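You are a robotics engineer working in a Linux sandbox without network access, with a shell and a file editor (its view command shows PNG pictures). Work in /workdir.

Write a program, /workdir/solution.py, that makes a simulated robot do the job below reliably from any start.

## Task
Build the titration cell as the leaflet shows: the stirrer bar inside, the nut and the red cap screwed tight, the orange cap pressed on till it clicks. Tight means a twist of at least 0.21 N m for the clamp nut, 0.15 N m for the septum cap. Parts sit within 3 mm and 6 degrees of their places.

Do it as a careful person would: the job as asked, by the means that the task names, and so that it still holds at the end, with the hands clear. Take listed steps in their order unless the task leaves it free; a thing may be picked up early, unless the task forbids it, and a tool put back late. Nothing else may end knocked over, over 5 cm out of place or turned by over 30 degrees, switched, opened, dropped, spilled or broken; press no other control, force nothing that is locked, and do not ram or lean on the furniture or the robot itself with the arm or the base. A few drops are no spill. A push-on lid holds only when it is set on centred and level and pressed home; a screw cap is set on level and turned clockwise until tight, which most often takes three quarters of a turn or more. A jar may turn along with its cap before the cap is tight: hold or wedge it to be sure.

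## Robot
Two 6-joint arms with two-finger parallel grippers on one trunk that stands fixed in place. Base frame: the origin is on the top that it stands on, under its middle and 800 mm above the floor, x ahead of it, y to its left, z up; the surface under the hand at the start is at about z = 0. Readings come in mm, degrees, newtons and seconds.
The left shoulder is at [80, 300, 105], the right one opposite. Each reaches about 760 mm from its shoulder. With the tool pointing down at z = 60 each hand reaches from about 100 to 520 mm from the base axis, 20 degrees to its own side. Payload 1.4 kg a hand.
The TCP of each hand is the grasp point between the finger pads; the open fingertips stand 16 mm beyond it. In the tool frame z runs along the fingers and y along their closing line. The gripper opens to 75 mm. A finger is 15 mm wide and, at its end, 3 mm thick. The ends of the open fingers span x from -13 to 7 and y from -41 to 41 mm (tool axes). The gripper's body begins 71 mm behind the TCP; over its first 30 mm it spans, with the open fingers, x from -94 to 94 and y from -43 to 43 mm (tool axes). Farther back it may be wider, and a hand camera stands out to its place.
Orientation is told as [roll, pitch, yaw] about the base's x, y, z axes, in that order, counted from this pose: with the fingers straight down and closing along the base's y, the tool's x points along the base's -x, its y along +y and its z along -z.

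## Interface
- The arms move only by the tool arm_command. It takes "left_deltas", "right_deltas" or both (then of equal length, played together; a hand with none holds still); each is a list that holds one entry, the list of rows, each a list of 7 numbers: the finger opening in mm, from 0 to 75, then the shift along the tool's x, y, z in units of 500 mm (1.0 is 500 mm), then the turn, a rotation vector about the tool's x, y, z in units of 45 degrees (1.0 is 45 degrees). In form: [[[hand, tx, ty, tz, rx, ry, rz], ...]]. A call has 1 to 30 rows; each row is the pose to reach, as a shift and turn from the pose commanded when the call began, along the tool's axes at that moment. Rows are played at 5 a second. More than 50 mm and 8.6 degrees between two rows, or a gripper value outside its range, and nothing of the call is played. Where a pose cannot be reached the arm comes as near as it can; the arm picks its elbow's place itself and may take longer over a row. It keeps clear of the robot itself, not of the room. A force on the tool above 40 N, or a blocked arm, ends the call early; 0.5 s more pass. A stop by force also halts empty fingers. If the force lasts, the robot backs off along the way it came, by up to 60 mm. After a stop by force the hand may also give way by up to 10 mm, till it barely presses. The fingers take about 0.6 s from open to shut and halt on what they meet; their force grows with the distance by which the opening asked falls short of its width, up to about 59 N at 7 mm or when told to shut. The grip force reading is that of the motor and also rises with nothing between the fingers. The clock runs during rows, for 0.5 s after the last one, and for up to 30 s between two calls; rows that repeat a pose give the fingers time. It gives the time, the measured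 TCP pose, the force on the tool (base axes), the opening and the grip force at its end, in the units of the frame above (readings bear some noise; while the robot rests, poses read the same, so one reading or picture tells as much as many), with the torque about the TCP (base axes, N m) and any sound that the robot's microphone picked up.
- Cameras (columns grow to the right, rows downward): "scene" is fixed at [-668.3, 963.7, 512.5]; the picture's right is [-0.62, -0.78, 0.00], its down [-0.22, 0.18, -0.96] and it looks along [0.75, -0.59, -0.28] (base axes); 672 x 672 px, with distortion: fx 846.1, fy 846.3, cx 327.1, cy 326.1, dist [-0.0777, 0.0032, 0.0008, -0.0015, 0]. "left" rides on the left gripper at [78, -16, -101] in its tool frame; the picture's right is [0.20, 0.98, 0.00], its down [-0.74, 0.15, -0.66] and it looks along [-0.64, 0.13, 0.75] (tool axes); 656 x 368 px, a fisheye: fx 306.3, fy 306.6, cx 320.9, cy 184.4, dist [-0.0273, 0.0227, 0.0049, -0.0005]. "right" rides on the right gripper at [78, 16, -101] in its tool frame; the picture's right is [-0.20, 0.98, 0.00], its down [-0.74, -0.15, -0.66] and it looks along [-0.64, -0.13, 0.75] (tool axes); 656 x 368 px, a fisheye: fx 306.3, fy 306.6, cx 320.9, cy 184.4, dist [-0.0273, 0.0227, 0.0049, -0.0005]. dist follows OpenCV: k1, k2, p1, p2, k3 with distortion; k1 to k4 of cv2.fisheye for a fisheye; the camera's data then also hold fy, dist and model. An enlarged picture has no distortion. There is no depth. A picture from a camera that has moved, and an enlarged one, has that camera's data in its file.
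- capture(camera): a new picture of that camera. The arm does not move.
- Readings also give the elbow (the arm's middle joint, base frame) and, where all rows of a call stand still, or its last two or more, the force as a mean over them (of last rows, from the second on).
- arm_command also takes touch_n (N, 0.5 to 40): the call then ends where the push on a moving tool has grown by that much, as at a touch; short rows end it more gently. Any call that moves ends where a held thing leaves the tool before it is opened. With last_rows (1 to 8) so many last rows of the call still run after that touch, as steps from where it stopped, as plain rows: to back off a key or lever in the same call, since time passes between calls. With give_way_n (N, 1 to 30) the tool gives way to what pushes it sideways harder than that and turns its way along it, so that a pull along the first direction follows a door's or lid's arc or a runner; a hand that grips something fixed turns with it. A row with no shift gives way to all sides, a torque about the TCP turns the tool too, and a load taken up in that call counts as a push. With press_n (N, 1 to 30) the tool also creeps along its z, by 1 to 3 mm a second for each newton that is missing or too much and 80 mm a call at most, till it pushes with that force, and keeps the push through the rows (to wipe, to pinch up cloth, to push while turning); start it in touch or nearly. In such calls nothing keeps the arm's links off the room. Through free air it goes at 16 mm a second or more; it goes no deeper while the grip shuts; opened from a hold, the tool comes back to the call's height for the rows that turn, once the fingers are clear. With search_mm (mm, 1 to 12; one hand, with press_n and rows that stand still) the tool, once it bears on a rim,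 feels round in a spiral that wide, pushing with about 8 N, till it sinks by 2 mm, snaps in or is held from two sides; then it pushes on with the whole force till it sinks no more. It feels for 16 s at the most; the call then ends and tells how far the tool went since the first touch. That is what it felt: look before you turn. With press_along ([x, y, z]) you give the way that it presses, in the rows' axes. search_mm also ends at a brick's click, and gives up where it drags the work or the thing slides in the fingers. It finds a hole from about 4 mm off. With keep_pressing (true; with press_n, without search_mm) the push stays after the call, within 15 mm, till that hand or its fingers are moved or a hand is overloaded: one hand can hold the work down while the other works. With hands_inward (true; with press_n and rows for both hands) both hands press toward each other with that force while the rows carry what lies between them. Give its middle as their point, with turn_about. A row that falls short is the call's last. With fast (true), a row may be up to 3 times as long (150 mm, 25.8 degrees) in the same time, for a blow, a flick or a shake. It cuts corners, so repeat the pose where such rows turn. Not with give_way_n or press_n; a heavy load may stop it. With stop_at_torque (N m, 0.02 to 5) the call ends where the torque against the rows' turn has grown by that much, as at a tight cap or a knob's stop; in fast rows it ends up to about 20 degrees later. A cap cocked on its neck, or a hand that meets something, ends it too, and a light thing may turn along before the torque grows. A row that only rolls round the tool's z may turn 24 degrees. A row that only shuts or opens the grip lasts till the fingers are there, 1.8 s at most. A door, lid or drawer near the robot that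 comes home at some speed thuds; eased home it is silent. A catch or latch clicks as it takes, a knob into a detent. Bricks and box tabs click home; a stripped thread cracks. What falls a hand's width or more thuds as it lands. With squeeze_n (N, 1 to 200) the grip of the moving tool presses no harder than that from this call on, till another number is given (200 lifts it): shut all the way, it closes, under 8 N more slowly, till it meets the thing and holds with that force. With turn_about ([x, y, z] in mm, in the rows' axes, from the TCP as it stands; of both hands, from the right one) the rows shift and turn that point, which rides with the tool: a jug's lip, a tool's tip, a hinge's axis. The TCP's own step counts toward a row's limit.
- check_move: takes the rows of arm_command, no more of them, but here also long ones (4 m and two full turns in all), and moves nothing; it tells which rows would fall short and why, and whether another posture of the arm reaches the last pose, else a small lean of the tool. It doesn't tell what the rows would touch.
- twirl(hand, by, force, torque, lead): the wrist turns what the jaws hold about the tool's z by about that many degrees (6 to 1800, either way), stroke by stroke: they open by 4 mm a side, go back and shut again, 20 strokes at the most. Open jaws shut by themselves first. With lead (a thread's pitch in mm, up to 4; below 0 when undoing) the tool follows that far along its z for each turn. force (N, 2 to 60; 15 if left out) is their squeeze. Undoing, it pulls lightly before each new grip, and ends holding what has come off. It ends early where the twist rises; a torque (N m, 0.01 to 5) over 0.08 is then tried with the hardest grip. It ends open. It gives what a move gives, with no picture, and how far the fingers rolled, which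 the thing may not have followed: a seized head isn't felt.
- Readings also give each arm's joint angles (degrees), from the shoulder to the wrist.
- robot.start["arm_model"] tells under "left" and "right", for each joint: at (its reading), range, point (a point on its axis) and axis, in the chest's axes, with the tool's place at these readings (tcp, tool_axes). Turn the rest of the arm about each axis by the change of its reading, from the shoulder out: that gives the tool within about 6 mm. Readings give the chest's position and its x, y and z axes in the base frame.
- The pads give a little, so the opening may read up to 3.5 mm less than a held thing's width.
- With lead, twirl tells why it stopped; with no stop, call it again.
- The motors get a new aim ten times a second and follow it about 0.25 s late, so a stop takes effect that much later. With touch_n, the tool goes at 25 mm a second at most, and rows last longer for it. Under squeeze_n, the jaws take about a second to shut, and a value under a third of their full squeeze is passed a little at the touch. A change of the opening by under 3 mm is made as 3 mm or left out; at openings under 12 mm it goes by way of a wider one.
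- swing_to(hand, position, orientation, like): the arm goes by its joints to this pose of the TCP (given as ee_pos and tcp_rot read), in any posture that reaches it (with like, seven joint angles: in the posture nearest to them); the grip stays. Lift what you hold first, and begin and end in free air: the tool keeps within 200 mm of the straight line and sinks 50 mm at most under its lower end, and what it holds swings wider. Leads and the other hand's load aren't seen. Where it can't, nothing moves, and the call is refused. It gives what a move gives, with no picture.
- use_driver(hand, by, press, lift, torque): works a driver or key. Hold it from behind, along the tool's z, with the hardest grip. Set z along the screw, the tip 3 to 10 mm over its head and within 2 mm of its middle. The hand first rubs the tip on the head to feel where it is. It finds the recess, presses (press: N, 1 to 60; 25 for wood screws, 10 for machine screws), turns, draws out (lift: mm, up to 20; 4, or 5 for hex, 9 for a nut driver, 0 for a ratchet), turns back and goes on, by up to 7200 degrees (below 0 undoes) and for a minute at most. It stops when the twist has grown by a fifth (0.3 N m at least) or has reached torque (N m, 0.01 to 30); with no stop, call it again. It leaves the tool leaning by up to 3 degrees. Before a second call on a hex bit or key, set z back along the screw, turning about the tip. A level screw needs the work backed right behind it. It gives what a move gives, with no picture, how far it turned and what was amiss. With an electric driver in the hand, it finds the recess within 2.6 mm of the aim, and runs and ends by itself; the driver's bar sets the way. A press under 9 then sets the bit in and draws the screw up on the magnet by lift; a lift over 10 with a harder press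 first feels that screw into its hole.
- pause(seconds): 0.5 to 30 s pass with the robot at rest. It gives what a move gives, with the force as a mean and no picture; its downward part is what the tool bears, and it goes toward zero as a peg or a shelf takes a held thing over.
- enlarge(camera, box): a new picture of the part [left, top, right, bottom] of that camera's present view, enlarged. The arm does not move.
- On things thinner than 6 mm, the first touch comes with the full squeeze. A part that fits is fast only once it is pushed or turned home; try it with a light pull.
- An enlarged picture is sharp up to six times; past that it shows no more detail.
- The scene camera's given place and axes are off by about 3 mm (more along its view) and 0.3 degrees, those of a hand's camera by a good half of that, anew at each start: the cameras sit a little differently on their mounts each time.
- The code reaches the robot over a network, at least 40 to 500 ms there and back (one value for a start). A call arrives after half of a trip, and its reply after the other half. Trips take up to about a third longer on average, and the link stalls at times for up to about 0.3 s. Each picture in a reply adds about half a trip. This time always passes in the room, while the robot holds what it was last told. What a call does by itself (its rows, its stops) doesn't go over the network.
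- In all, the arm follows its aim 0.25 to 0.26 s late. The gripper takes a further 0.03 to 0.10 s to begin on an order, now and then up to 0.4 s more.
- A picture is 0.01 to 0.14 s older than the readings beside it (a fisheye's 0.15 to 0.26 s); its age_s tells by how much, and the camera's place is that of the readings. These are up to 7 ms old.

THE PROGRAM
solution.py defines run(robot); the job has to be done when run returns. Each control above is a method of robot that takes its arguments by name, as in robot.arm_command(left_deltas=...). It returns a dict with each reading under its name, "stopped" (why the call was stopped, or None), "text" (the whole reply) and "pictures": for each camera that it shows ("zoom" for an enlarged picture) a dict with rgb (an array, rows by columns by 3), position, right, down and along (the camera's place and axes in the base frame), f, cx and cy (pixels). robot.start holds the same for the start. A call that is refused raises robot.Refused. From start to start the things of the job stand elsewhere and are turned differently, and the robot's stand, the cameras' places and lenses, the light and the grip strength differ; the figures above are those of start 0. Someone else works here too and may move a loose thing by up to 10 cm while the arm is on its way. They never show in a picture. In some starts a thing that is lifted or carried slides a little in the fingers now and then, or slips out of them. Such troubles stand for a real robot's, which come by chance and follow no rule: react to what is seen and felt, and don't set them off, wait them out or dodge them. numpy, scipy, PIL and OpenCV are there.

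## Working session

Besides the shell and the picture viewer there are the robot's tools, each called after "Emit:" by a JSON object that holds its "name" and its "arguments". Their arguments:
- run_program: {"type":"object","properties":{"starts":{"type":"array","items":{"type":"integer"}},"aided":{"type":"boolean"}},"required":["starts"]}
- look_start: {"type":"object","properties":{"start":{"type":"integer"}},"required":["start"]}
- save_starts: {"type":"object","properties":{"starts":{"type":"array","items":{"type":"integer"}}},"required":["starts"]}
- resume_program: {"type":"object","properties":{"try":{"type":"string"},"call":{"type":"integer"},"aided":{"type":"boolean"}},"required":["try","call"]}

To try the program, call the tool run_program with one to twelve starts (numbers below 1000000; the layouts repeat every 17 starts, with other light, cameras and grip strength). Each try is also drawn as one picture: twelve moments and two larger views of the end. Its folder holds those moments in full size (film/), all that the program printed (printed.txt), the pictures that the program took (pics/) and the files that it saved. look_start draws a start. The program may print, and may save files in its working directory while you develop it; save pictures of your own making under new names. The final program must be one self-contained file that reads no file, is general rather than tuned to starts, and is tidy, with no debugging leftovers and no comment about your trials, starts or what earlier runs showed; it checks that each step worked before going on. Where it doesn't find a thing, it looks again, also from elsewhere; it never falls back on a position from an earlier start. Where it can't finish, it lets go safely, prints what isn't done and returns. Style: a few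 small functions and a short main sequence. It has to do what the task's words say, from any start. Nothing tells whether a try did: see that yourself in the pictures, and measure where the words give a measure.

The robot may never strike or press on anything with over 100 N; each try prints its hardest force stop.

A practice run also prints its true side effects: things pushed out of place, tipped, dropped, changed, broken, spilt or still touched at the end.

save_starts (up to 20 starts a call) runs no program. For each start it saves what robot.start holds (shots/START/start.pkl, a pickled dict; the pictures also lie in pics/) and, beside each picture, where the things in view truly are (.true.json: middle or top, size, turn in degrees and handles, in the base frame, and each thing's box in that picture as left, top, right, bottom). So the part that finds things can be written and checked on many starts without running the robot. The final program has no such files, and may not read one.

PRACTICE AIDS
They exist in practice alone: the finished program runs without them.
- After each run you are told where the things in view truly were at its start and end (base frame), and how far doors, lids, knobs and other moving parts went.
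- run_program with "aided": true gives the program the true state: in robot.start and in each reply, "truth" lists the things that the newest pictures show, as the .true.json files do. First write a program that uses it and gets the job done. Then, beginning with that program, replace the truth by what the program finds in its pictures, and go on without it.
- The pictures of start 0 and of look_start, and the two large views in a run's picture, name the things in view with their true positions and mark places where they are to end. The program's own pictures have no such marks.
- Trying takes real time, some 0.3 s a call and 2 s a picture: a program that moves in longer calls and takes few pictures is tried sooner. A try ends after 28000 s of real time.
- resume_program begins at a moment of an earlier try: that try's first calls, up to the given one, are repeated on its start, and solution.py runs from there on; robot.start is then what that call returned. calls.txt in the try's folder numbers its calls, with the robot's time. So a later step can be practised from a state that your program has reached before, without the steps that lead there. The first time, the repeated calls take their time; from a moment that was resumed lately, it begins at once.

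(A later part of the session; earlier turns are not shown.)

```bash
cd /workdir && cat src/50_kinematics.py src/55_world.py
```

```text
# ---------------------------------------------------------------- arm kinematics

STIFFNESS = np.array([80, 80, 80, 10, 10, 10])  # N m per radian


def tool_pose(reply, side):
    R = Rotation.from_euler("xyz", reply[side + "_tcp_rot"], degrees=True).as_matrix()
    return pose(reply[side + "_ee_pos"], R @ FINGERS_DOWN)


def leaning(place, bearing, lean):
    """A tool pose with a level closing line whose fingers point down and by `lean` to `bearing`."""
    return pose(place, rot([0, 0, bearing]) @ rot([0, -lean, 0]) @ FINGERS_DOWN)


class Linkage:
    """One arm: a turret, three parallel pitch joints, a side swing and a roll."""

    def __init__(self, start, side):
        model, used = start["arm_model"][side], [0, 1, 3, 4, 5, 6]
        self.at, self.range = np.array(model["at"])[used], np.array(model["range"])[used]
        self.points = np.array(model["point"])[used] + start["chest position"]
        self.axes = unit(np.array(model["axis"])[used])
        tool = Rotation.from_matrix(np.transpose(model["tool_axes"])).as_matrix()
        self.tool = pose(np.add(model["tcp"], start["chest position"]), tool)
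        self.wrist = self.points[5] + self.axes[5] * ((self.points[4] - self.points[5]) @ self.axes[5])
        self.crank = carry(inv(self.tool), self.wrist)
        self.base, self.shoulder = self.points[0], self.points[1]
        self.lengths = norm(np.diff(np.vstack([self.points[1:4], self.wrist]), axis=0), axis=1)
        self.tubes = [turned((32, 0), (32, length)) for length in self.lengths]
        self.signs = np.sign([self.axes[0][2], 1, 1, 1, self.axes[4] @ unit(self.wrist - self.base),
                              -self.axes[5] @ tool[:, 2]])
        self.zero = self.at - self.signs * self._angles(self.tool[None])[0][0]

    def _angles(self, T):
        x, z = T[:, :3, 0], T[:, :3, 2]
        wrist = T[:, :3, :3] @ self.crank + T[:, :3, 3]
        out = unit((wrist - self.base) * [1, 1, 0])
        side = np.cross(UP, out)
        down = unit(z - side * (z * side).sum(1, keepdims=True))
        knuckle = wrist - down * self.lengths[2]
        shoulder = self.base * [1, 1, 0] + UP * self.shoulder[2] + out * norm((self.shoulder - self.base)[:2])
        ahead, high = ((knuckle - shoulder) * out).sum(1), (knuckle - shoulder)[:, 2]
        span, (a, b) = np.hypot(ahead, high), self.lengths[:2]
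        upper = np.arctan2(ahead, high) - np.arccos(np.clip((a * a + span ** 2 - b * b) / (2 * a * span), -1, 1))
        bend = np.arccos(np.clip((span ** 2 - a * a - b * b) / (2 * a * b), -1, 1))
        pitch = np.pi - np.arctan2((down * out).sum(1), -down[:, 2])
        back = np.cross(side, down)
        roll = np.arctan2((np.cross(back, x) * -z).sum(1), (back * x).sum(1))
        q = np.c_[np.arctan2(out[:, 1], out[:, 0]), upper, bend, pitch - upper - bend,
                  np.arcsin((z * side).sum(1)), roll]
        elbow = shoulder + a * (out * np.sin(upper)[:, None] + UP * np.cos(upper)[:, None])
        return np.degrees(q), np.stack([shoulder, elbow, knuckle, wrist], 1)

    def solve(self, T, offsets=0):
        """For a stack of tool poses: joint angles, the least room to a joint's end, the arm's bends."""
        q, bends = self._angles(np.reshape(T, (-1, 4, 4)))
        room = q[:, 2] - 22
        q = self.zero + self.signs * q - offsets
        return q, np.minimum(room, np.minimum(q - self.range[:, 0], self.range[:, 1] - q).min(1)), bends

    def forward(self, q):
        """The tool pose at these joint angles, with a point on each joint's axis and that axis."""
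        T, points, axes = np.eye(4), [], []
        for point, axis, turn in zip(self.points, self.axes, q - self.at):
            points.append(carry(T, point))
            axes.append(T[:3, :3] @ axis)
            T = T @ pose(point, rot(axis * turn)) @ pose(-point)
        return T @ self.tool, np.array(points), np.array(axes)

    def bodies(self, T):
        """The arm's links, as (solids, pose), with the tool at a pose."""
        bends = self.solve(T)[2][0]
        return [([tube], pose(a, rot(swing(UP, b - a)))) for tube, a, b in zip(self.tubes, bends, bends[1:])]

    def raised(self, turret, roll):
        """The joint angles that hold the hand high and near, turned outward and rolled as given."""
        sign = np.sign(self.base[1])
        return self.zero + self.signs * [sign * turret, -20, 82, 89, 0, sign * roll]

    def give(self, T, point):
        """The joint angles at a pose, and how far the soft joints give per newton of push down at a point."""
        q = self.solve(T)[0][0]
        _, points, axes = self.forward(q)
        return q, np.degrees(np.cross(axes, (point - points) / 1000) @ -UP / STIFFNESS)

    def most_push(self, T, point):
        """How hard a hand at a pose can push down before a joint's command is at its end."""
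        q, give = self.give(T, point)
        return (np.where(give > 0, self.range[:, 1] - 1 - q, q - self.range[:, 0] - 1) / (abs(give) + 1e-6)).min()

    def straining(self, T, point, force):
        """The pose to command so that a hand, held up at pose T, pushes straight down at a point."""
        q, give = self.give(T, point)
        return self.forward(q + give * force)[0] @ inv(self.forward(q)[0]) @ T


# ---------------------------------------------------------------- what is where

FLAWS = np.r_[1.5, 2, 2, 3, 2, 2, [0.7] * 4, 2, 2, 3]  # joint offsets, sag, shift of the base
DRIFT = np.r_[[1.0] * 3, [0.3] * 3]                    # what else changes from posture to posture
SEEN, FOUND, CLEAR = 0.35, 0.45, 0.55                  # shares of a thing's edges that fit a picture


def spread(mm, degrees):
    return np.diag(np.square(np.r_[np.broadcast_to(mm, 3), np.broadcast_to(degrees, 3)]))


class World:
    """A Kalman filter over the arms' flaws, the cameras' mounts and the poses of the things.

    Each thing and camera is kept relative to its parent: the bench (None), a hand or a thing.
    """

    def __init__(self, start):
        self.links = {side: Linkage(start, side) for side in SIDES}
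        self.flaws = {side: np.zeros(len(FLAWS) + 6) for side in SIDES}
        self.read = {side: tool_pose(start, side) for side in SIDES}
        self.opening = {side: start[side + "_opening"] for side in SIDES}
        self.parent, self.local, self.slot, size = {}, {}, {}, 0
        self.snags = []  # tool poses at which something went wrong
        for name in [*SIDES, *(side + " camera" for side in SIDES), *PARTS]:
            self.slot[name] = slice(size, size + (len(FLAWS) + 6 if name in SIDES else 6))
            size = self.slot[name].stop
        self.P = np.zeros((size, size))
        for side, sign in SIDES.items():
            self.P[self.slot[side], self.slot[side]] = np.diag(np.r_[FLAWS, DRIFT] ** 2)
            mount = inv(self.read[side]) @ View(start["pictures"][side]).T
            self.put(side + " camera", pose((77.7, -16.1 * sign, -101), mount[:3, :3]), spread(1, 0.25), side)

    @property
    def things(self):
        return [name for name in PARTS if self.knows(name)]

    def knows(self, name):
        return name is None or name in SIDES or name in self.local and self.knows(self.parent[name])

    def put(self, name, local, doubt, parent=None):
        slot = self.slot[name]
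        self.parent[name], self.local[name] = parent, local
        self.P[slot], self.P[:, slot] = 0, 0
        self.P[slot, slot] = doubt

    def forget(self, name):
        self.local.pop(name, None)

    def loosen(self, name, doubt):
        self.P[self.slot[name], self.slot[name]] += doubt

    def true_tool(self, side, read):
        """Where a hand truly is at a reading, and how that depends on the arm's flaws."""
        link, flaws = self.links[side], self.flaws[side]
        q = link.solve(read)[0][0]
        plain, points, axes = link.forward(q)
        load = np.cross(UP, carry(plain, [-30, 0, -100]) - points)
        bend = np.c_[np.eye(6), np.diag((load * axes).sum(1) / 300)[:, 1:5]]
        T, points, axes = link.forward(q + bend @ flaws[:10])
        T = nudged(shifted(T @ inv(plain) @ read, flaws[10:13]), flaws[13:])
        joints = np.c_[np.radians(np.cross(axes, T[:3, 3] - points)), axes].T
        return T, np.c_[joints @ bend, np.eye(6)[:, :3], np.eye(6)]

    def reading_for(self, side, T):
        read = T
        for _ in range(4):
            read = read @ inv(self.true_tool(side, read)[0]) @ T
        return read

    def locate(self, name):
        """A pose, and how errors of the state nudge it."""
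        J = np.zeros((6, len(self.P)))
        if name is None:
            return np.eye(4), J
        if name in SIDES:
            T, J[:, self.slot[name]] = self.true_tool(name, self.read[name])
            return T, J
        base, J = self.locate(self.parent[name])
        T = base @ self.local[name]
        J = lever(T[:3, 3] - base[:3, 3]) @ J
        J[:, self.slot[name]] += np.kron(np.eye(2), base[:3, :3])
        return T, J

    def __getitem__(self, name):
        return self.locate(name)[0]

    def against(self, name, other):
        """A pose, and how errors of the state nudge it as seen from another."""
        (T, J), (base, K) = self.locate(name), self.locate(other)
        return T, J - lever(T[:3, 3] - base[:3, 3]) @ K

    def hand_over(self, name, parent):
        """From now on the thing moves with another parent."""
        (T, J), base, F = self.against(name, parent), self[parent], np.eye(len(self.P))
        F[self.slot[name]] = np.kron(np.eye(2), base[:3, :3].T) @ J
        self.parent[name], self.local[name], self.P = parent, inv(base) @ T, F @ self.P @ F.T

    def moved(self, side, read, opening):
        step = gap(self.read[side], read)
        kept = np.exp(-norm(step[:3]) / 300 - norm(step[3:]) / 60)
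        drift = slice(self.slot[side].stop - 6, self.slot[side].stop)
        self.flaws[side][-6:] *= kept
        self.P[drift] *= kept
        self.P[:, drift] *= kept
        self.P[drift, drift] += np.diag(DRIFT ** 2) * (1 - kept ** 2)
        self.read[side], self.opening[side] = read, opening

    def learn(self, J, doubt, step, H):
        """Take in a fit that moved a pose by `step`, from a prior `doubt`, with information H."""
        gain = self.P @ J.T
        change = gain @ np.linalg.solve(doubt, step)
        self.P = self.P - gain @ np.linalg.solve(np.eye(6) + H @ doubt, H) @ gain.T
        self.P = (self.P + self.P.T) / 2
        for side in SIDES:
            self.flaws[side] += change[self.slot[side]]
        for name in self.local:
            self.local[name] = nudged(self.local[name], change[self.slot[name]])

    def constrain(self, name, rows, misses, tolerances):
        """Take in that a thing's own pose has to change by `misses` along the given rows."""
        J, rows = np.eye(len(self.P))[self.slot[name]], rows / np.array(tolerances)[:, None]
        doubt, H = J @ self.P @ J.T, rows.T @ rows
        self.learn(J, doubt, np.linalg.solve(inv(doubt) + H, rows.T @ np.divide(misses, tolerances)), H)

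    def arm_bodies(self, side, T):
        fingers = [(FINGERS[sign], T @ pose([0, sign * self.opening[side] / 2, 0])) for sign in FINGERS]
        return [(PALMS[side][:2], T)] + fingers + self.links[side].bodies(T)

    def both_arms(self):
        return [body for side in SIDES for body in self.arm_bodies(side, self[side])]

    def screens(self, eye, target, radius, without=None):
        """The bodies near the line from the eye to a ball around a target."""
        found, ray = [], target - eye
        for name in self.things:
            T = self[name]
            middle = carry(T, PARTS[name].middle)
            share = np.clip((middle - eye) @ ray / (ray @ ray), 0, 1)
            if name != without and norm(eye + share * ray - middle) < PARTS[name].size + share * radius + 5:
                found.append((PARTS[name].solids, T))
        return found

    def reach(self, name, camera):
        """How far across a camera's line of sight a thing may be from where it is expected."""
        T, J = self.against(name, camera)
        middle = carry(T, PARTS[name].middle)
        ray = unit(middle - self[camera][:3, 3])
        across = (np.eye(3) - np.outer(ray, ray)) @ lever(middle - T[:3, 3])[:3] @ J
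        return min(3 * np.sqrt(np.linalg.eigvalsh(across @ self.P @ across.T)[-1]), 80)

    def shows(self, view, name):
        """Set a view up for a thing; returns the share of it that should be in plain sight."""
        part, T = PARTS[name], self[name]
        view.T = self[view.camera]
        view.screens = self.screens(view.eye, carry(T, part.middle), part.size, name) + self.both_arms()
        return view.shown(carry(T, part.cloud[::len(part.cloud) // 100]))

    def match(self, view, name, strict=False, blur=None):
        """Fit a thing to a picture.  Returns how well it fits (0 to 1), and what `learn` takes."""
        self.shows(view, name)
        part, (T, J) = PARTS[name], self.against(name, view.camera)
        middle = carry(T, part.middle)
        ray, doubt, reach = middle - view.eye, J @ self.P @ J.T, self.reach(name, view.camera)
        bias = spread(0.1 + part.size / 600, 0.1 + 6 / part.size)
        bias[:3, :3] += np.outer(ray, ray) * (0.005 + 0.15 / part.size) ** 2
        doubt = doubt + lever(T[:3, 3] - middle) @ bias @ lever(T[:3, 3] - middle).T
        cell = 0.3 + min(part.size / 40, reach / 8)
        starts = [T] if blur or reach < 2.5 else [T] + seek(view, part.solids, [T], reach + 2, cell)
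        best = (0, None)
        for start in starts:
            fitted, H, share = fit(view, part.solids, start, T, doubt, blur or max(1.3, 1.5 * cell), strict)
            step = gap(T, fitted)
            share /= 1 + (step @ np.linalg.solve(doubt, step) / 50) ** 2
            if share > best[0]:
                best = (share, (J, doubt, step, H))
        return best

    def measure(self, view, name, least=SEEN, strict=False):
        """Learn from a picture of a thing, if it shows.  Where it fits badly, the filter may be too sure."""
        (share, lesson), sure = self.match(view, name, strict), self.P.copy()
        if share < CLEAR and (self.parent[name] in SIDES or self.shows(view, name) > 0.6):
            self.unsettle(name)
            second = self.match(view, name, strict)
            if second[0] > max(share + 0.08, FOUND):
                share, lesson = second
            else:
                self.P = sure
        if share > least:
            self.learn(*lesson)
        return share > least

    def unsettle(self, name):
        """Allow for both hands, and a thing that is not seated, being some millimetres off."""
        if self.parent[name] not in PARTS:
            self.loosen(name, spread(3, 2.5) if self.parent[name] or PARTS[name].round else spread(1.5, 0.7))
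        for side in SIDES:
            drift = slice(self.slot[side].stop - 6, self.slot[side].stop)
            self.P[drift, drift] += np.diag(2 * DRIFT) ** 2
```

```bash
cd /workdir && cat src/60_planning.py
```

```text
# ---------------------------------------------------------------- planning

LEANS = np.array([-70, -60, -45, -25, -12, 0, 8, 16, 22, 28, 34, 40, 46, 52, 60, 70, 80])
BEARINGS = np.arange(0, 360, 10)
FINGER_CLOUDS = {sign: np.vstack([p[p[:, 2] > -12] for p in [skin(solids, 3)]]
                                 + [p[p[:, 2] <= -12] for p in [skin(solids, 10)]])
                 for sign, solids in FINGERS.items()}
PALM_CLOUDS = {side: skin(solids, 14) for side, solids in PALMS.items()}
AIRS = (12, 6, 4)  # by how much the fingers open wider than a part to take it, the less where room is short
SLACK = 8  # and to leave it
ASLANT = 15  # the least tilt at which the stirrer bar is let go, so that it lies down under the electrodes
HOVER = 12  # how high a part is held over the one that takes it before it goes down
ROUTE_LIFTS = [(0, 0), (0, 25), (25, 0), (15, 15), (30, 30), (45, 45), (30, 90), (90, 30), (90, 90)]
SIGHTS = unit([(-0.42, 0, 1), (-0.6, 1.1, 1), (-0.6, -1.1, 1)])  # lines of sight that pass the fingers


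class Mishap(Exception):
    """A step went wrong and may be tried anew."""


class Stuck(Exception):
    """A step cannot be done."""


def other(side):
    return "left" if side == "right" else "right"


def hand_cloud(side, opening):
    return np.vstack([FINGER_CLOUDS[sign] + [0, sign * opening / 2, 0] for sign in FINGERS] + [PALM_CLOUDS[side]])


def arm_cloud(bends):
    """Points around the links beyond the shoulder, for a stack of postures."""
    spine = np.concatenate([np.linspace(bends[:, i], bends[:, i + 1], n, axis=1)[:, skip:]
                            for i, n, skip in ((0, 9, 5), (1, 9, 1), (2, 3, 1))], 1)
    return (spine[:, :, None] + 38 * STAR).reshape(len(bends), -1, 3)


def robot_cloud(world, side, tools):
    tools = np.reshape(tools, (-1, 4, 4))
    return np.vstack([*carry(tools, hand_cloud(side, 50)), *arm_cloud(world.links[side].solve(tools)[2])])


class Room:
    """The obstacles around the hands: the bench, the robot's columns and the things not in a hand."""

    def __init__(self, world, without=(), extra=(), floor=0):
        self.world, self.floor = world, floor
        clouds = [carry(world[name], PARTS[name].cloud) for name in world.things
                  if name not in without and world.parent[name] not in SIDES]
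        self.tree = cKDTree(np.vstack([FIXTURES, *clouds, *extra]))

    def distance(self, points, limit):
        near = self.tree.query(points, distance_upper_bound=limit + 10)[0]
        return np.minimum(near, points[..., 2] + 2 - self.floor)

    def clearance(self, side, tools, cloud, limit):
        """The free gap around a hand and its arm; it counts for less away from the fingertips."""
        allowance = np.clip((-8 - cloud[:, 2]) / 8, 0, 7)
        hand = (self.distance(carry(tools, cloud), limit) - allowance).min(1)
        arm = self.distance(arm_cloud(self.world.links[side].solve(tools)[2]), limit + 15).min(1) - 15
        return np.minimum(np.minimum(hand, arm), limit)

    def rate(self, side, tools, opening, rise=(0, 0, 0), wanted=6):
        """How well a hand gets into each of the poses along `rise`: 1 is at ease, 0 not at all."""
        score, cloud = np.ones(len(tools)), hand_cloud(side, opening)
        stations = [pose(np.multiply(rise, share)) for share in ((0, 1, 0.25, 0.55) if np.any(rise) else (0,))]
        for station in stations:
            room = self.world.links[side].solve(station @ tools, self.world.flaws[side][:6])[1]
            score = np.minimum(score, (room - 3) / 9)
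        for station in stations:
            on = score > 0
            if on.any():
                gaps = self.clearance(side, station @ tools[on], cloud, wanted)
                score[on] = np.minimum(score[on], (gaps / wanted - 0.3) / 0.7)
        return np.maximum(score, 0)


def grasp(part, lean, bearing, pad=PAD):
    """A tool pose in the part's frame with the part's axis running through the middle of the pads."""
    down = np.array([np.sin(np.radians(lean)), 0, np.cos(np.radians(lean))])
    below = max((corner - pad) @ down for corner in ([7, 0, 15.5], [-4, 0, 15.5]))
    return leaning(part.tips + UP * below, bearing, lean) @ pose(-pad)


def upright(T):
    return T[2, 2] > 0.8


def levelled(part, T):
    """The pose of a round part spun about its axis so that its y is level."""
    if not part.round:
        return T
    y = unit(np.cross(UP, T[:3, 2])) if T[2, 2] < 0.99 else unit(np.cross(T[:3, 2], [1, 0, 0]))
    return pose(T[:3, 3], np.c_[np.cross(y, T[:3, 2]), y, T[:3, 2]])


def grasps(part, pad=PAD):
    return np.array([grasp(part, lean, bearing, pad) for lean in LEANS for bearing in BEARINGS])


def rate_holds(room, side, name, T, tools, air, seated=False):
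    """Scores for tool poses that take a part at a pose, or that push it into its seat and leave it."""
    part = PARTS[name]
    scores = room.rate(side, tools, part.width + air, UP * lift_of(name, T), 6 if air >= SLACK else 3)
    for i in np.flatnonzero(scores) if seated and part.push else ():
        scores[i] *= np.clip(room.world.links[side].most_push(tools[i], T[:3, 3]) / part.push, 0, 1) ** 8
    for snag in room.world.snags:
        scores *= np.clip(0.3 + (((tools - snag) / [1, 1, 1, 120]) ** 2).sum((1, 2)), 0, 1)
    return scores


def rate_grasps(world, name, T, pad, air, seated=False):
    """Scores for all grasps of a part at a pose, by side, lean and bearing."""
    part = PARTS[name]
    room = Room(world, [name], [] if part.round else [carry(T, part.cloud)])
    scores = np.array([rate_holds(room, side, name, T, T @ grasps(part, pad), air, seated) for side in SIDES])
    return scores.reshape(len(SIDES), len(LEANS), -1) * (1 - 0.004 * abs(LEANS[:, None] - 18))


def middle_best(scores):
    """The best bearing, and of equally good ones the one with the best neighbours."""
    around = sum(0.05 / k * (np.roll(scores, k) + np.roll(scores, -k)) for k in range(1, 9))
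    return np.argmax(scores + around * (scores > 0))


def common_grasp(part, pick, place):
    """The best grasp for both ends of a move: its score, side, lean and bearing."""
    if part.round:
        place = place.max(2, keepdims=True)
    both = np.minimum(pick, place) + 0.05 * pick * place
    s, k, _ = np.unravel_index(both.argmax(), both.shape)
    b = middle_best(pick[s, k]) if part.round else both[s, k].argmax()
    return both.max(), list(SIDES)[s], LEANS[k], BEARINGS[b]


def seat_pose(world, name):
    return world[PARTS[name].host] @ pose(PARTS[name].seat)


def lift_of(name, T):
    """How far a part has to rise to be free of the bench, of its holder or of its seat."""
    if T[2, 3] > 55:
        return max(PARTS[name].travel + HOVER, 30)
    return 40 + (50 - T[2, 3] if upright(T) and PARTS[name].foot and T[2, 3] > 3 else 0)


def free_spots(room, part, sides):
    """Bare places on the bench that suit the given hands, the handiest first."""
    spots = np.array([(x, y, 12) for x in range(140, 461, 20) for y in range(-440, 441, 20)], float)
    free = room.tree.query(spots)[0] - max(norm(part.hull[:, :2], axis=1).max(), 15)
    cost = sum(abs(norm(spots[:, :2] - (60, 300 * SIDES[side]), axis=1) - 300) ** 2 / 100 for side in sides)
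    cost = np.where(free > 25, cost + 4 * np.maximum(80 - free, 0), np.inf)
    for _ in range(2):
        spot = spots[cost.argmin()]
        if np.isfinite(cost.min()):
            yield spot * [1, 1, 0]
        cost[norm(spots - spot, axis=1) < 90] = np.inf


def stopovers(world, name, T, pick, place):
    """Resting poses on the bench to try between a part's place and its seat."""
    part, sides = PARTS[name], [list(SIDES)[scores.max((1, 2)).argmax()] for scores in (pick, place)]
    for spot in free_spots(Room(world, [name]), part, sides):
        for turn in () if part.foot else (0,) if part.round else (0, 90, 45, 135):
            yield pose(spot) @ spin(turn)
        for turn in () if upright(T) else (0, 90, 180, 270):
            yield pose(spot) @ spin(turn - heading(T[:3, 2])) @ pose(UP * T[2, 3], T[:3, :3])


def plan_move(world, name):
    """How to take a part: the side, the grasp in its frame, the fingers' opening and, if its seat
    cannot be reached with any grasp that gets at it, a pose on the bench where it can be taken anew."""
    part, T = PARTS[name], levelled(PARTS[name], world[name])
    pad = PAD if upright(T) else PAD_END
    place = rate_grasps(world, name, levelled(part, seat_pose(world, name)), pad, SLACK, True)
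    if name == BAR:
        place = np.stack([place[:, abs(LEANS - lean) >= ASLANT].max(1) for lean in LEANS], 1)
    for air in AIRS:
        pick = rate_grasps(world, name, T, pad, air)
        if pick.max() > 0.25:
            break
    best, stopover = common_grasp(part, pick, place), None
    for rest in stopovers(world, name, T, pick, place) if best[0] < 0.25 else ():
        there = rate_grasps(world, name, rest, pad, AIRS[0])
        first = common_grasp(part, pick, there)
        score = 0.7 * min(first[0], common_grasp(part, there, place)[0])
        if score > best[0]:
            best, stopover = (score, *first[1:]), rest
        if best[0] > 0.4:
            break
    if best[0] <= 0:
        raise Mishap(f"no way to bring the {name} to its place")
    return best[1], inv(world[name]) @ T @ grasp(part, *best[2:], pad), part.width + air, stopover


def holding_turn(world, side, name, T, seated):
    """The turn of a part's pose that suits the hand that holds it."""
    part, held = PARTS[name], world.local[name]
    turns = np.array([spin(b) for b in (BEARINGS if part.round and upright(T) else [0])])
    if name == BAR and seated:
        turns = np.array([turn for turn in grasps(part) @ held if angle(turn[:3, 2], UP) > ASLANT - 3])
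    scores = rate_holds(Room(world), side, name, T, T @ turns @ inv(held), SLACK if seated else AIRS[0], seated)
    return turns[middle_best(scores)]


def route(world, side, goal, load=()):
    """A row of readings that takes a hand to a pose, high and clear of everything."""
    link, others = world.links[side], robot_cloud(world, other(side), world[other(side)])
    room, cloud = Room(world, extra=[others]), np.vstack([hand_cloud(side, world.opening[side])[::4], *load])
    ends = link.solve(np.array([world.read[side], world.reading_for(side, goal)]))[0]
    truly = world[side] @ inv(world.read[side]), goal @ inv(world.reading_for(side, goal))

    def raised(q, by):
        q = np.clip(q, link.range[:, 0] + 6, link.range[:, 1] - 6)
        return np.r_[q[0], link.raised(0, 0)[1:5], q[5]] if by > 50 else q - [0, by, 0, 0, 0, 0]

    def walk(up, down):
        stops = [ends[0], raised(ends[0], up), raised(ends[1], down), ends[1]]
        steps = [np.linspace(a, b, int(np.max(abs(b - a) * [1, 1, 1, 0.7, 0.7, 0.5]) / 4) + 2)[1:]
                 for a, b in zip(stops, stops[1:]) if norm(b - a) > 0]
        reads = np.array([link.forward(q)[0] for q in np.vstack([ends[0], *steps])])
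        tools = np.where(np.arange(len(reads))[:, None, None] < len(reads) / 2, *truly) @ reads
        off_axis = norm((carry(reads, link.crank[None])[:, 0] - link.base)[:, :2], axis=1)
        gaps = np.minimum(room.clearance(side, tools, cloud, 35), off_axis - 55)
        moves = np.diff(tools[:, :3, 3], axis=0)
        low = carry(tools[1:], cloud)[..., 2].min(1) < 140
        cost = norm(moves, axis=1).sum() + 4 * norm(moves[low, :2], axis=1).sum() + 3 * (35 - gaps).sum()
        return cost + 1e4 * np.maximum(min(10, gaps[0] - 1, gaps[-1] - 1) - gaps.min(), 0), reads

    return min((walk(*lifts) for lifts in ROUTE_LIFTS), key=lambda way: way[0])[1]


def viewpoint(world, side, targets, distance, keep_off=(), unlike=(), without=None, bodies=(), floor=0):
    """A pose from which a hand's camera sees the target points, from another side than given eyes."""
    middle, camera = np.mean(targets, 0), world.local[side + " camera"][:3, 3]
    attitudes = [leaning((0, 0, 0), bearing, lean) for lean in range(0, 61, 12) for bearing in range(0, 360, 15)]
    tools, sights, ranges = map(np.array, zip(*itertools.product(attitudes, SIGHTS, (0.8, 1, 1.25, 1.6))))
    rays = np.einsum("nij,nj->ni", tools[:, :3, :3], sights)
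    eyes = middle - rays * distance * ranges[:, None]
    tools[:, :3, 3] = eyes - tools[:, :3, :3] @ camera
    score = Room(world, extra=keep_off, floor=floor).rate(side, tools, 75, wanted=55)
    score *= np.exp(-((rays[:, 2] + 0.65) / 0.5) ** 2 - abs(np.log(ranges)) - 0.5 * abs(sights[:, 1]))
    for eye in unlike:
        score *= np.clip(norm(np.cross(rays, unit(middle - eye)), axis=1) + 0.1, 0, 0.95)
    best, choice = 0, None
    for i in np.argsort(-score):
        if score[i] <= best:
            break
        screens = world.screens(eyes[i], middle, 30, without) + list(bodies)
        score[i] *= (1 - 0.95 * hidden(eyes[i], np.array(targets), screens).mean()) ** 2
        for cloud in keep_off:
            offsets = cloud - eyes[i]
            nearer = offsets @ rays[i] < norm(middle - eyes[i]) - 70
            score[i] *= np.clip(norm(np.cross(offsets[nearer], rays[i]), axis=1).min(initial=50) / 25, 0.1, 1)
        if score[i] > best:
            best, choice = score[i], tools[i]
    return choice
```

```bash
cd /workdir && cat src/70_rig.py
```

```text
# ---------------------------------------------------------------- moving and looking

def line(A, B, mm=25, degrees=6):
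    step = gap(A, B)
    count = int(max(norm(step[:3]) / mm, norm(step[3:]) / degrees)) + 1
    return [nudged(A, step * (k + 1) / count) for k in range(count)]


class Rig:
    """The robot, steered in the frame in which its cameras see the things."""

    def __init__(self, robot):
        self.robot, self.reply, self.world = robot, robot.start, World(robot.start)
        self.aim, self.grip = dict(self.world.read), {side: 75 for side in SIDES}
        self.heard, self.taken_from = "", None
        self.lenses = {side: View(robot.start["pictures"][side], side + " camera") for side in SIDES}

    def play(self, side, poses, rest=0, **options):
        """Command a hand through poses, given as readings.  True if it was not stopped."""
        poses = [T for A, B in zip([self.aim[side], *poses], poses) for T in line(A, B, 30, 7)]
        poses += (poses or [self.aim[side]])[-1:] * rest
        for k in range(0, len(poses), 30):
            R, steps = self.aim[side][:3, :3], [gap(self.aim[side], T) for T in poses[k:k + 30]]
            rows = [[self.grip[side], *(d[:3] @ R / 500).tolist(), *(d[3:] @ R / 45).tolist()] for d in steps]
            self.reply = self.robot.arm_command(**{side + "_deltas": [rows]}, **options)
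            self.aim[side] = poses[k:k + 30][-1]
            self.heard += "".join(row for row in self.reply["text"].splitlines() if row.startswith("heard"))
            for hand in SIDES:
                self.world.moved(hand, tool_pose(self.reply, hand), self.reply[hand + "_opening"])
            halted = self.reply["stopped"] or "out of reach" in self.reply["text"]
            if halted:
                self.aim[side] = self.world.read[side]
            self.check_hold()
            if halted:
                return False
        return True

    def check_hold(self):
        for side in SIDES:
            for name in self.load(side):
                if self.world.opening[side] < 0.6 * PARTS[name].width - 1:
                    self.world.hand_over(name, None)
                    raise Mishap(f"the {name} slipped out of the fingers")

    def fingers(self, side, opening, **options):
        self.grip[side] = opening
        self.play(side, [], rest=4, **options)
        return self.world.opening[side]

    def shift(self, side, by, mm=10):
        return self.play(side, line(self.aim[side], shifted(self.aim[side], by), mm), rest=1)

    def settle(self, side, goal, tolerance=0.6, point=PAD, tries=5):
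        """Bring a hand through free air to a true pose, till one point of it is within tolerance."""
        wanted = self.world.reading_for(side, goal)
        for k in range(tries):
            self.aim[side] = read = self.world.read[side]
            error = gap(read, wanted)
            if norm(carry(read, point) - carry(wanted, point)) < tolerance and norm(error[3:]) < 1.5 * tolerance:
                break
            if not self.play(side, line(read, nudged(read, error * (0.8 if k else 1)), 10, 3), rest=2):
                return False
        return True

    def load(self, side):
        return [name for name in self.world.things if self.world.parent[name] == side]

    def travel(self, side, goal):
        """Take a hand to a true pose, high over everything.  True if it got there."""
        load = [carry(self.world.local[name], PARTS[name].cloud[::12]) for name in self.load(side)]
        reads = route(self.world, side, goal, load)
        self.aim[side] = reads[0]
        if self.play(side, reads[1:], rest=2):
            return True
        got_to = np.argmin([norm(gap(self.world.read[side], read)) for read in reads])
        self.play(side, reads[max(got_to - 3, 0):got_to][::-1], rest=1)
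        return False

    def park(self, side, turret=40, roll=-70):
        """Hold a hand high; by default out of the way, with its camera turned to the middle of the bench."""
        link = self.world.links[side]
        read = link.forward(link.raised(turret, roll))[0]
        if norm(gap(self.world.read[side], read)) > 15:
            self.travel(side, self.world.true_tool(side, read)[0])

    def reach(self, side, goal):
        """Travel to a pose, if need be with the other hand out of the way."""
        if not self.travel(side, goal):
            self.park(other(side))
            if not self.travel(side, goal):
                raise Mishap(f"the {side} hand was stopped on its way")

    def picture(self, side, points=None):
        """What a hand's camera sees, enlarged around some points if given."""
        lens = self.lenses[side]
        lens.T = self.world[side + " camera"]
        uv = np.zeros((0, 2)) if points is None else lens.project(points)
        uv = uv[lens.inside(uv, -20)]
        if len(uv):
            half = np.clip(np.ptp(uv, axis=0).max() / 2 + 10, 55, 180)
            middle = np.clip((uv.min(0) + uv.max(0)) / 2, half, lens.size - half)
            frame = np.r_[middle - half, middle + half].astype(int).tolist()
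            picture = self.robot.enlarge(camera=side, box=frame)["pictures"]["zoom"]
        else:
            picture = self.robot.capture(camera=side)["pictures"][side]
        view = View(picture, side + " camera")
        view.T, view.cast = lens.T, lens.cast
        return view

    def look(self, side, name, least=SEEN, strict=False):
        """Measure a thing in a new picture; True if it was seen."""
        margin = 0.6 * STAR[:, None] * self.world.reach(name, side + " camera")
        points = np.vstack(carry(self.world[name], PARTS[name].hull) + margin)
        return self.world.measure(self.picture(side, points), name, least, strict)
```

```bash
cd /workdir && cat src/75_finding.py
```

```text
# ---------------------------------------------------------------- finding things

HUES = {"red": (2, 9, 0.25), "orange": (23.5, 8, 0.3), "green": (137, 25, 0.22), "blue": (222, 7, 0.45),
        "yellow": (44, 10, 0.3), "brass": (48, 17, 0.25), "tan": (42, 20, 0.1), "pale blue": (208, 8, 0.2)}
POSTS = [(10, 60), (-40, 90), (-60, 110), (-20, -90), (10, -110)]  # turret and roll of the raised hand
HOLDERS = ["electrode holder", "stopper holder"]
LARGE = ["lid", "stand", *HOLDERS]
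SMALL = [name for colour in [*HUES, "grey"] for name in STEPS if PARTS[name].round and PARTS[name].colour == colour]


def bench(cell, height=0):
    """A grid of places over the bench."""
    x, y = np.meshgrid(np.arange(-80, 660, cell), np.arange(-680, 680, cell), indexing="ij")
    return np.dstack([x, y, np.full(x.shape, height)]).astype(float)


def from_above(view, image, places):
    """The values of an image at those of the places that are near enough to the camera."""
    values = cv2.remap(np.float32(image), np.float32(view.project(places)), None, cv2.INTER_LINEAR)
    return values * (norm(places - view.eye, axis=2) < 600)


def tint(view, colour):
    """How well each pixel has a colour (0 to 1), with the camera's cast taken out."""
    hue, saturation, value = cv2.split(cv2.cvtColor(np.float32(view.smooth / view.cast / 255), cv2.COLOR_RGB2HSV))
    if colour in HUES:
        middle, width, least = HUES[colour]
        glare = 0.6 * ((middle + 60) % 120 - 60) * (view.smooth.max(2) > 240)  # glare shifts the hue this way
        off = wrap(hue - middle) - np.clip(wrap(hue - middle), np.minimum(glare, 0), np.maximum(glare, 0))
        return np.exp(-(off / width) ** 4) * np.clip((saturation - least) / 0.08 + 0.5, 0, 1)
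    if colour in ("white", "paper"):
        strength = (value - 0.33) / 0.15
    else:
        around = cv2.medianBlur(np.uint8(np.clip(value * 255, 0, 255)), 21) / 255
        strength = (abs(np.log((value + 0.05) / (around + 0.05))) - 0.04) / 0.7
    return np.float32(np.clip(strength, 0, 1) * np.clip((0.3 - saturation) / 0.1, 0, 1))


def silhouette(view, clouds):
    """The pixels within the outline of any of some convex clouds."""
    mask = np.zeros(view.rgb.shape[:2], np.uint8)
    for points in clouds:
        points = points[(points - view.eye) @ view.T[:3, 2] > 5]
        if len(points) > 2:
            cv2.fillConvexPoly(mask, cv2.convexHull(np.int32(np.clip(view.project(points), -9e3, 9e3).round())), 1)
    return mask


def pieces(bodies):
    return [carry(T, solid.rough) for solids, T in bodies for solid in solids]


def uncovered(world, view, colour="grey"):
    """The pixels that show neither the robot nor a known thing that could pass for this colour."""
    unlike = {"grey": [], "white": [], "pale blue": [], "paper": ["leaflet"]}.get(colour, ["stand", *HOLDERS])
    bodies = [(PARTS[name].solids, world[name]) for name in world.things if name not in unlike]
    return 1 - cv2.dilate(silhouette(view, pieces(bodies + world.both_arms() + MOUNTS)), np.ones((5, 5)))


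def spots(world, view, part):
    """Places where a picture shows a patch of a part's colour and size, the clearest first."""
    cell = max(2, part.mark_radius / 5)
    places, radius = bench(cell, part.mark[2] + part.foot), part.mark_radius / cell
    free = uncovered(world, view, part.colour)
    plan, shown = (from_above(view, image, places) for image in (tint(view, part.colour) * free, free))
    middle, around = (cv2.GaussianBlur(plan, (0, 0), k * radius) for k in (0.6, 1.6))
    score = (middle - 1.3 * around) * (cv2.GaussianBlur(shown, (0, 0), 0.6 * radius) > 0.6)
    peaks = (score == cv2.dilate(score, np.ones((int(2 * radius) | 1,) * 2))) & (score > 0.06)
    return places[peaks][np.argsort(-score[peaks])]


def likeness(world, view, part, T):
    """How well a part's colour fills its outline and stays inside it (at most 1)."""
    paint, free = tint(view, part.colour), uncovered(world, view, part.colour)
    inside = silhouette(view, [carry(T, part.paint)])
    width = int(0.2 * np.sqrt(inside.sum())) + 1
    around = cv2.dilate(inside, np.ones((2 * width + 1,) * 2)) * (1 - inside)
    return (((2 * paint - 1) * inside - paint * around) * free).sum() / ((inside * free).sum() + 20)


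def rests(name):
    """The ways in which a thing may rest, each with the doubt in its tilt and turn."""
    part = PARTS[name]
    if not part.round:
        return [([spin(a) for a in range(0, 360, 10)], (0.2, 0.2, 10))]
    lying = pose(UP * part.width / 2, rot([0, 90, 0])) @ pose(-np.array(part.tips))
    return [([pose(UP * part.foot)], (1, 1, 1) if part.foot else (0.2, 0.2, 1)),
            ([spin(a) @ lying for a in range(0, 360, 15)], (5, 5, 10))]


def on_ray(eye, point, height):
    return eye + (point - eye) * (height - eye[2]) / (point[2] - eye[2])


def recognise(world, view, name, spot):
    """Fit a thing to a spot of its colour.  If edges and colour speak for it, it becomes known."""
    part, best = PARTS[name], (0.62, None, None)
    for poses, degrees in rests(name):
        guesses = [shifted(T, on_ray(view.eye, spot, mark[2]) - mark) for T in poses for mark in [carry(T, part.mark)]]
        view.screens = world.screens(view.eye, spot, 2 * part.size) + world.both_arms()
        for T in seek(view, part.solids, guesses, 4 + part.mark_radius * 0.7, 0.3 + part.size / 50, 4):
            place = on_ray(view.eye, T[:3, 3], poses[0][2, 3])
            prior = pose(place, T[:3, :3]), spread((50, 50, 1 if place[2] > 3 else 0.2), degrees)
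            world.put(name, *prior)
            (share, lesson), shown = world.match(view, name, True, 1 + part.size / 25), world.shows(view, name)
            world.forget(name)
            if share > 0.42 and shown > (0.5 if part.round else 0.8):
                plain = name == "lid" or part.colour in ("white", "grey")
                colour = 0.1 if plain else likeness(world, view, part, nudged(prior[0], lesson[2]))
                evidence = share + colour * (0.1 if name in HOLDERS else 0.3) - (0 if upright(T) else 0.05)
                LOG.append((name, share, colour, shown, nudged(prior[0], lesson[2]), evidence))
                if colour >= 0.1 and evidence > best[0]:
                    best = (evidence, prior, lesson)
    if best[1]:
        world.put(name, *best[1])
        world.learn(*best[2])


LOG = []


def missing(world, names):
    return [name for name in names if not world.knows(name)]


def scan(rig, side, names):
    """Correct an arm's flaws by the large things that its camera sees, then look for the named things."""
    world, view = rig.world, rig.picture(side)
    for name in filter(world.knows, LARGE):
        if world.shows(view, name) > 0.6 and norm(world[name][:3, 3] - view.eye) < 600:
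            world.measure(view, name, CLEAR, True)
    for name in missing(world, names):
        part, view.T = PARTS[name], world[view.camera]
        for spot in spots(world, view, part)[:3 if part.round else 5]:
            if not world.knows(name):
                around = spot + STAR * (norm(part.hull - part.mark, axis=1).max() + 10)
                recognise(world, rig.picture(side, around) if part.round else view, name, spot)
    view.T = world[view.camera]
    return view


def tour(rig):
    """Take each hand, held high, through its posts; yields the side at each of them."""
    for side in SIDES:
        rig.grip[side] = 10
        for post in POSTS:
            rig.park(side, *post)
            yield side
        rig.park(side)


def place_leaflet(world, sightings):
    """Find the pose at which the leaflet looks white in all pictures, and the bench around it does not."""
    slope = np.linspace((0, -91, 7), (0, 30, 180), 10)
    inside = [*np.linspace((-204, -91, 7), (204, -91, 7), 20), *(slope + (204, 0, 0)), *(slope - (204, 0, 0))]
    outside = [*np.linspace((-204, -106, 0), (204, -106, 0), 20), *(slope + (218, 0, 0)), *(slope - (218, 0, 0))]
    best = np.array([540.0, 0, -90])
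    for span, count in (((130, 600, 15), (21, 61, 7)), ((14, 60, 5), (9, 25, 9))):
        tries = best + np.array(list(itertools.product(*map(np.linspace, np.negative(span), span, count))))
        places = carry(np.array([pose((x, y, 0)) @ spin(turn) for x, y, turn in tries]), np.array(inside + outside))
        white, shown = sum(np.array([from_above(view, image, places) for image in images]) for view, *images in sightings)
        score = (2 * white - shown) / (shown + 1) @ np.repeat([1, -0.7], 40) / 68
        best = tries[score.argmax()]
    LOG.append(score.max())
    if score.max() > 0.1:
        world.put("leaflet", pose((*best[:2], 0)) @ spin(best[2]), spread(3, 1))


def survey(rig):
    """Find everything.  The large things come first, as they show the arms' flaws and hide the others."""
    world = rig.world
    for names, then in ((LARGE, []), (LARGE, LARGE), (SMALL, SMALL)):
        sightings = []
        for side in tour(rig):
            view = scan(rig, side, names)
            free = uncovered(world, view, "paper")
            sightings.append((view, tint(view, "paper") * free, free))
        place_leaflet(world, sightings)
        search(rig, then)


def visit(rig, points, eyes, name=None):
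    """Take a hand to where it sees some points, from high up and unlike earlier eyes.  Returns its side."""
    world = rig.world
    for side in sorted(SIDES, key=lambda side: -SIDES[side] * points[:, 1].mean()):
        rig.park(other(side))
        keep_off = [robot_cloud(world, other(side), world[other(side)])]
        goal = viewpoint(world, side, points, 300, keep_off, eyes[-2:], name, floor=105)
        rig.grip[side] = 10
        if goal is not None and rig.travel(side, goal):
            eyes.append(world[side + " camera"][:3, 3])
            return side
    return None


def search(rig, names, near=None):
    """Look from ever new places, first around a given one, till each named thing is seen from two sides."""
    world, places = rig.world, bench(20, 10)
    need = np.float32(norm(places[..., :2] - (60, 0), axis=2) < 620) * (places[..., 0] < 590)
    if near is not None:
        need *= 1 + 100 * np.exp(-(norm(places[..., :2] - near[:2], axis=2) / 110) ** 2)
    need *= Room(world).tree.query(places)[0] > 5
    eyes, doubtful = [], list(names)
    for _ in range(30):
        for name in filter(world.knows, list(doubtful)):
            if inspect(rig, name):
                doubtful.remove(name)
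            else:
                world.forget(name)
        if not doubtful:
            break
        target = places.reshape(-1, 3)[cv2.GaussianBlur(need, (0, 0), 2.5).argmax()]
        side = visit(rig, target + circle(6) * 30, eyes)
        if side:
            view = scan(rig, side, names)
            near_enough = norm(places - view.eye, axis=2) < 480
            need *= 1 - 0.85 * from_above(view, uncovered(world, view), places) * near_enough
        need *= 1 - 0.6 * np.float32(norm(places - target, axis=2) < 60)


def inspect(rig, name):
    """Look at where a thing should be, if need be from a second side.  False if it is not there."""
    world, part = rig.world, PARTS[name]
    eyes = [world[side + " camera"][:3, 3] for side in SIDES]
    for _ in range(2):
        side = visit(rig, carry(world[name], part.cloud[::len(part.cloud) // 20]), eyes, name)
        if side is None or rig.look(side, name, FOUND if part.round else CLEAR, True):
            return True
    return False


def find_again(rig, name, near):
    """Search for a thing that is not where it was: a large one from the posts, a small one from nearby."""
    world = rig.world
    world.forget(name)
    for side in () if PARTS[name].round else tour(rig):
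        scan(rig, side, [name])
        if world.knows(name):
            break
    search(rig, [name], near)
```

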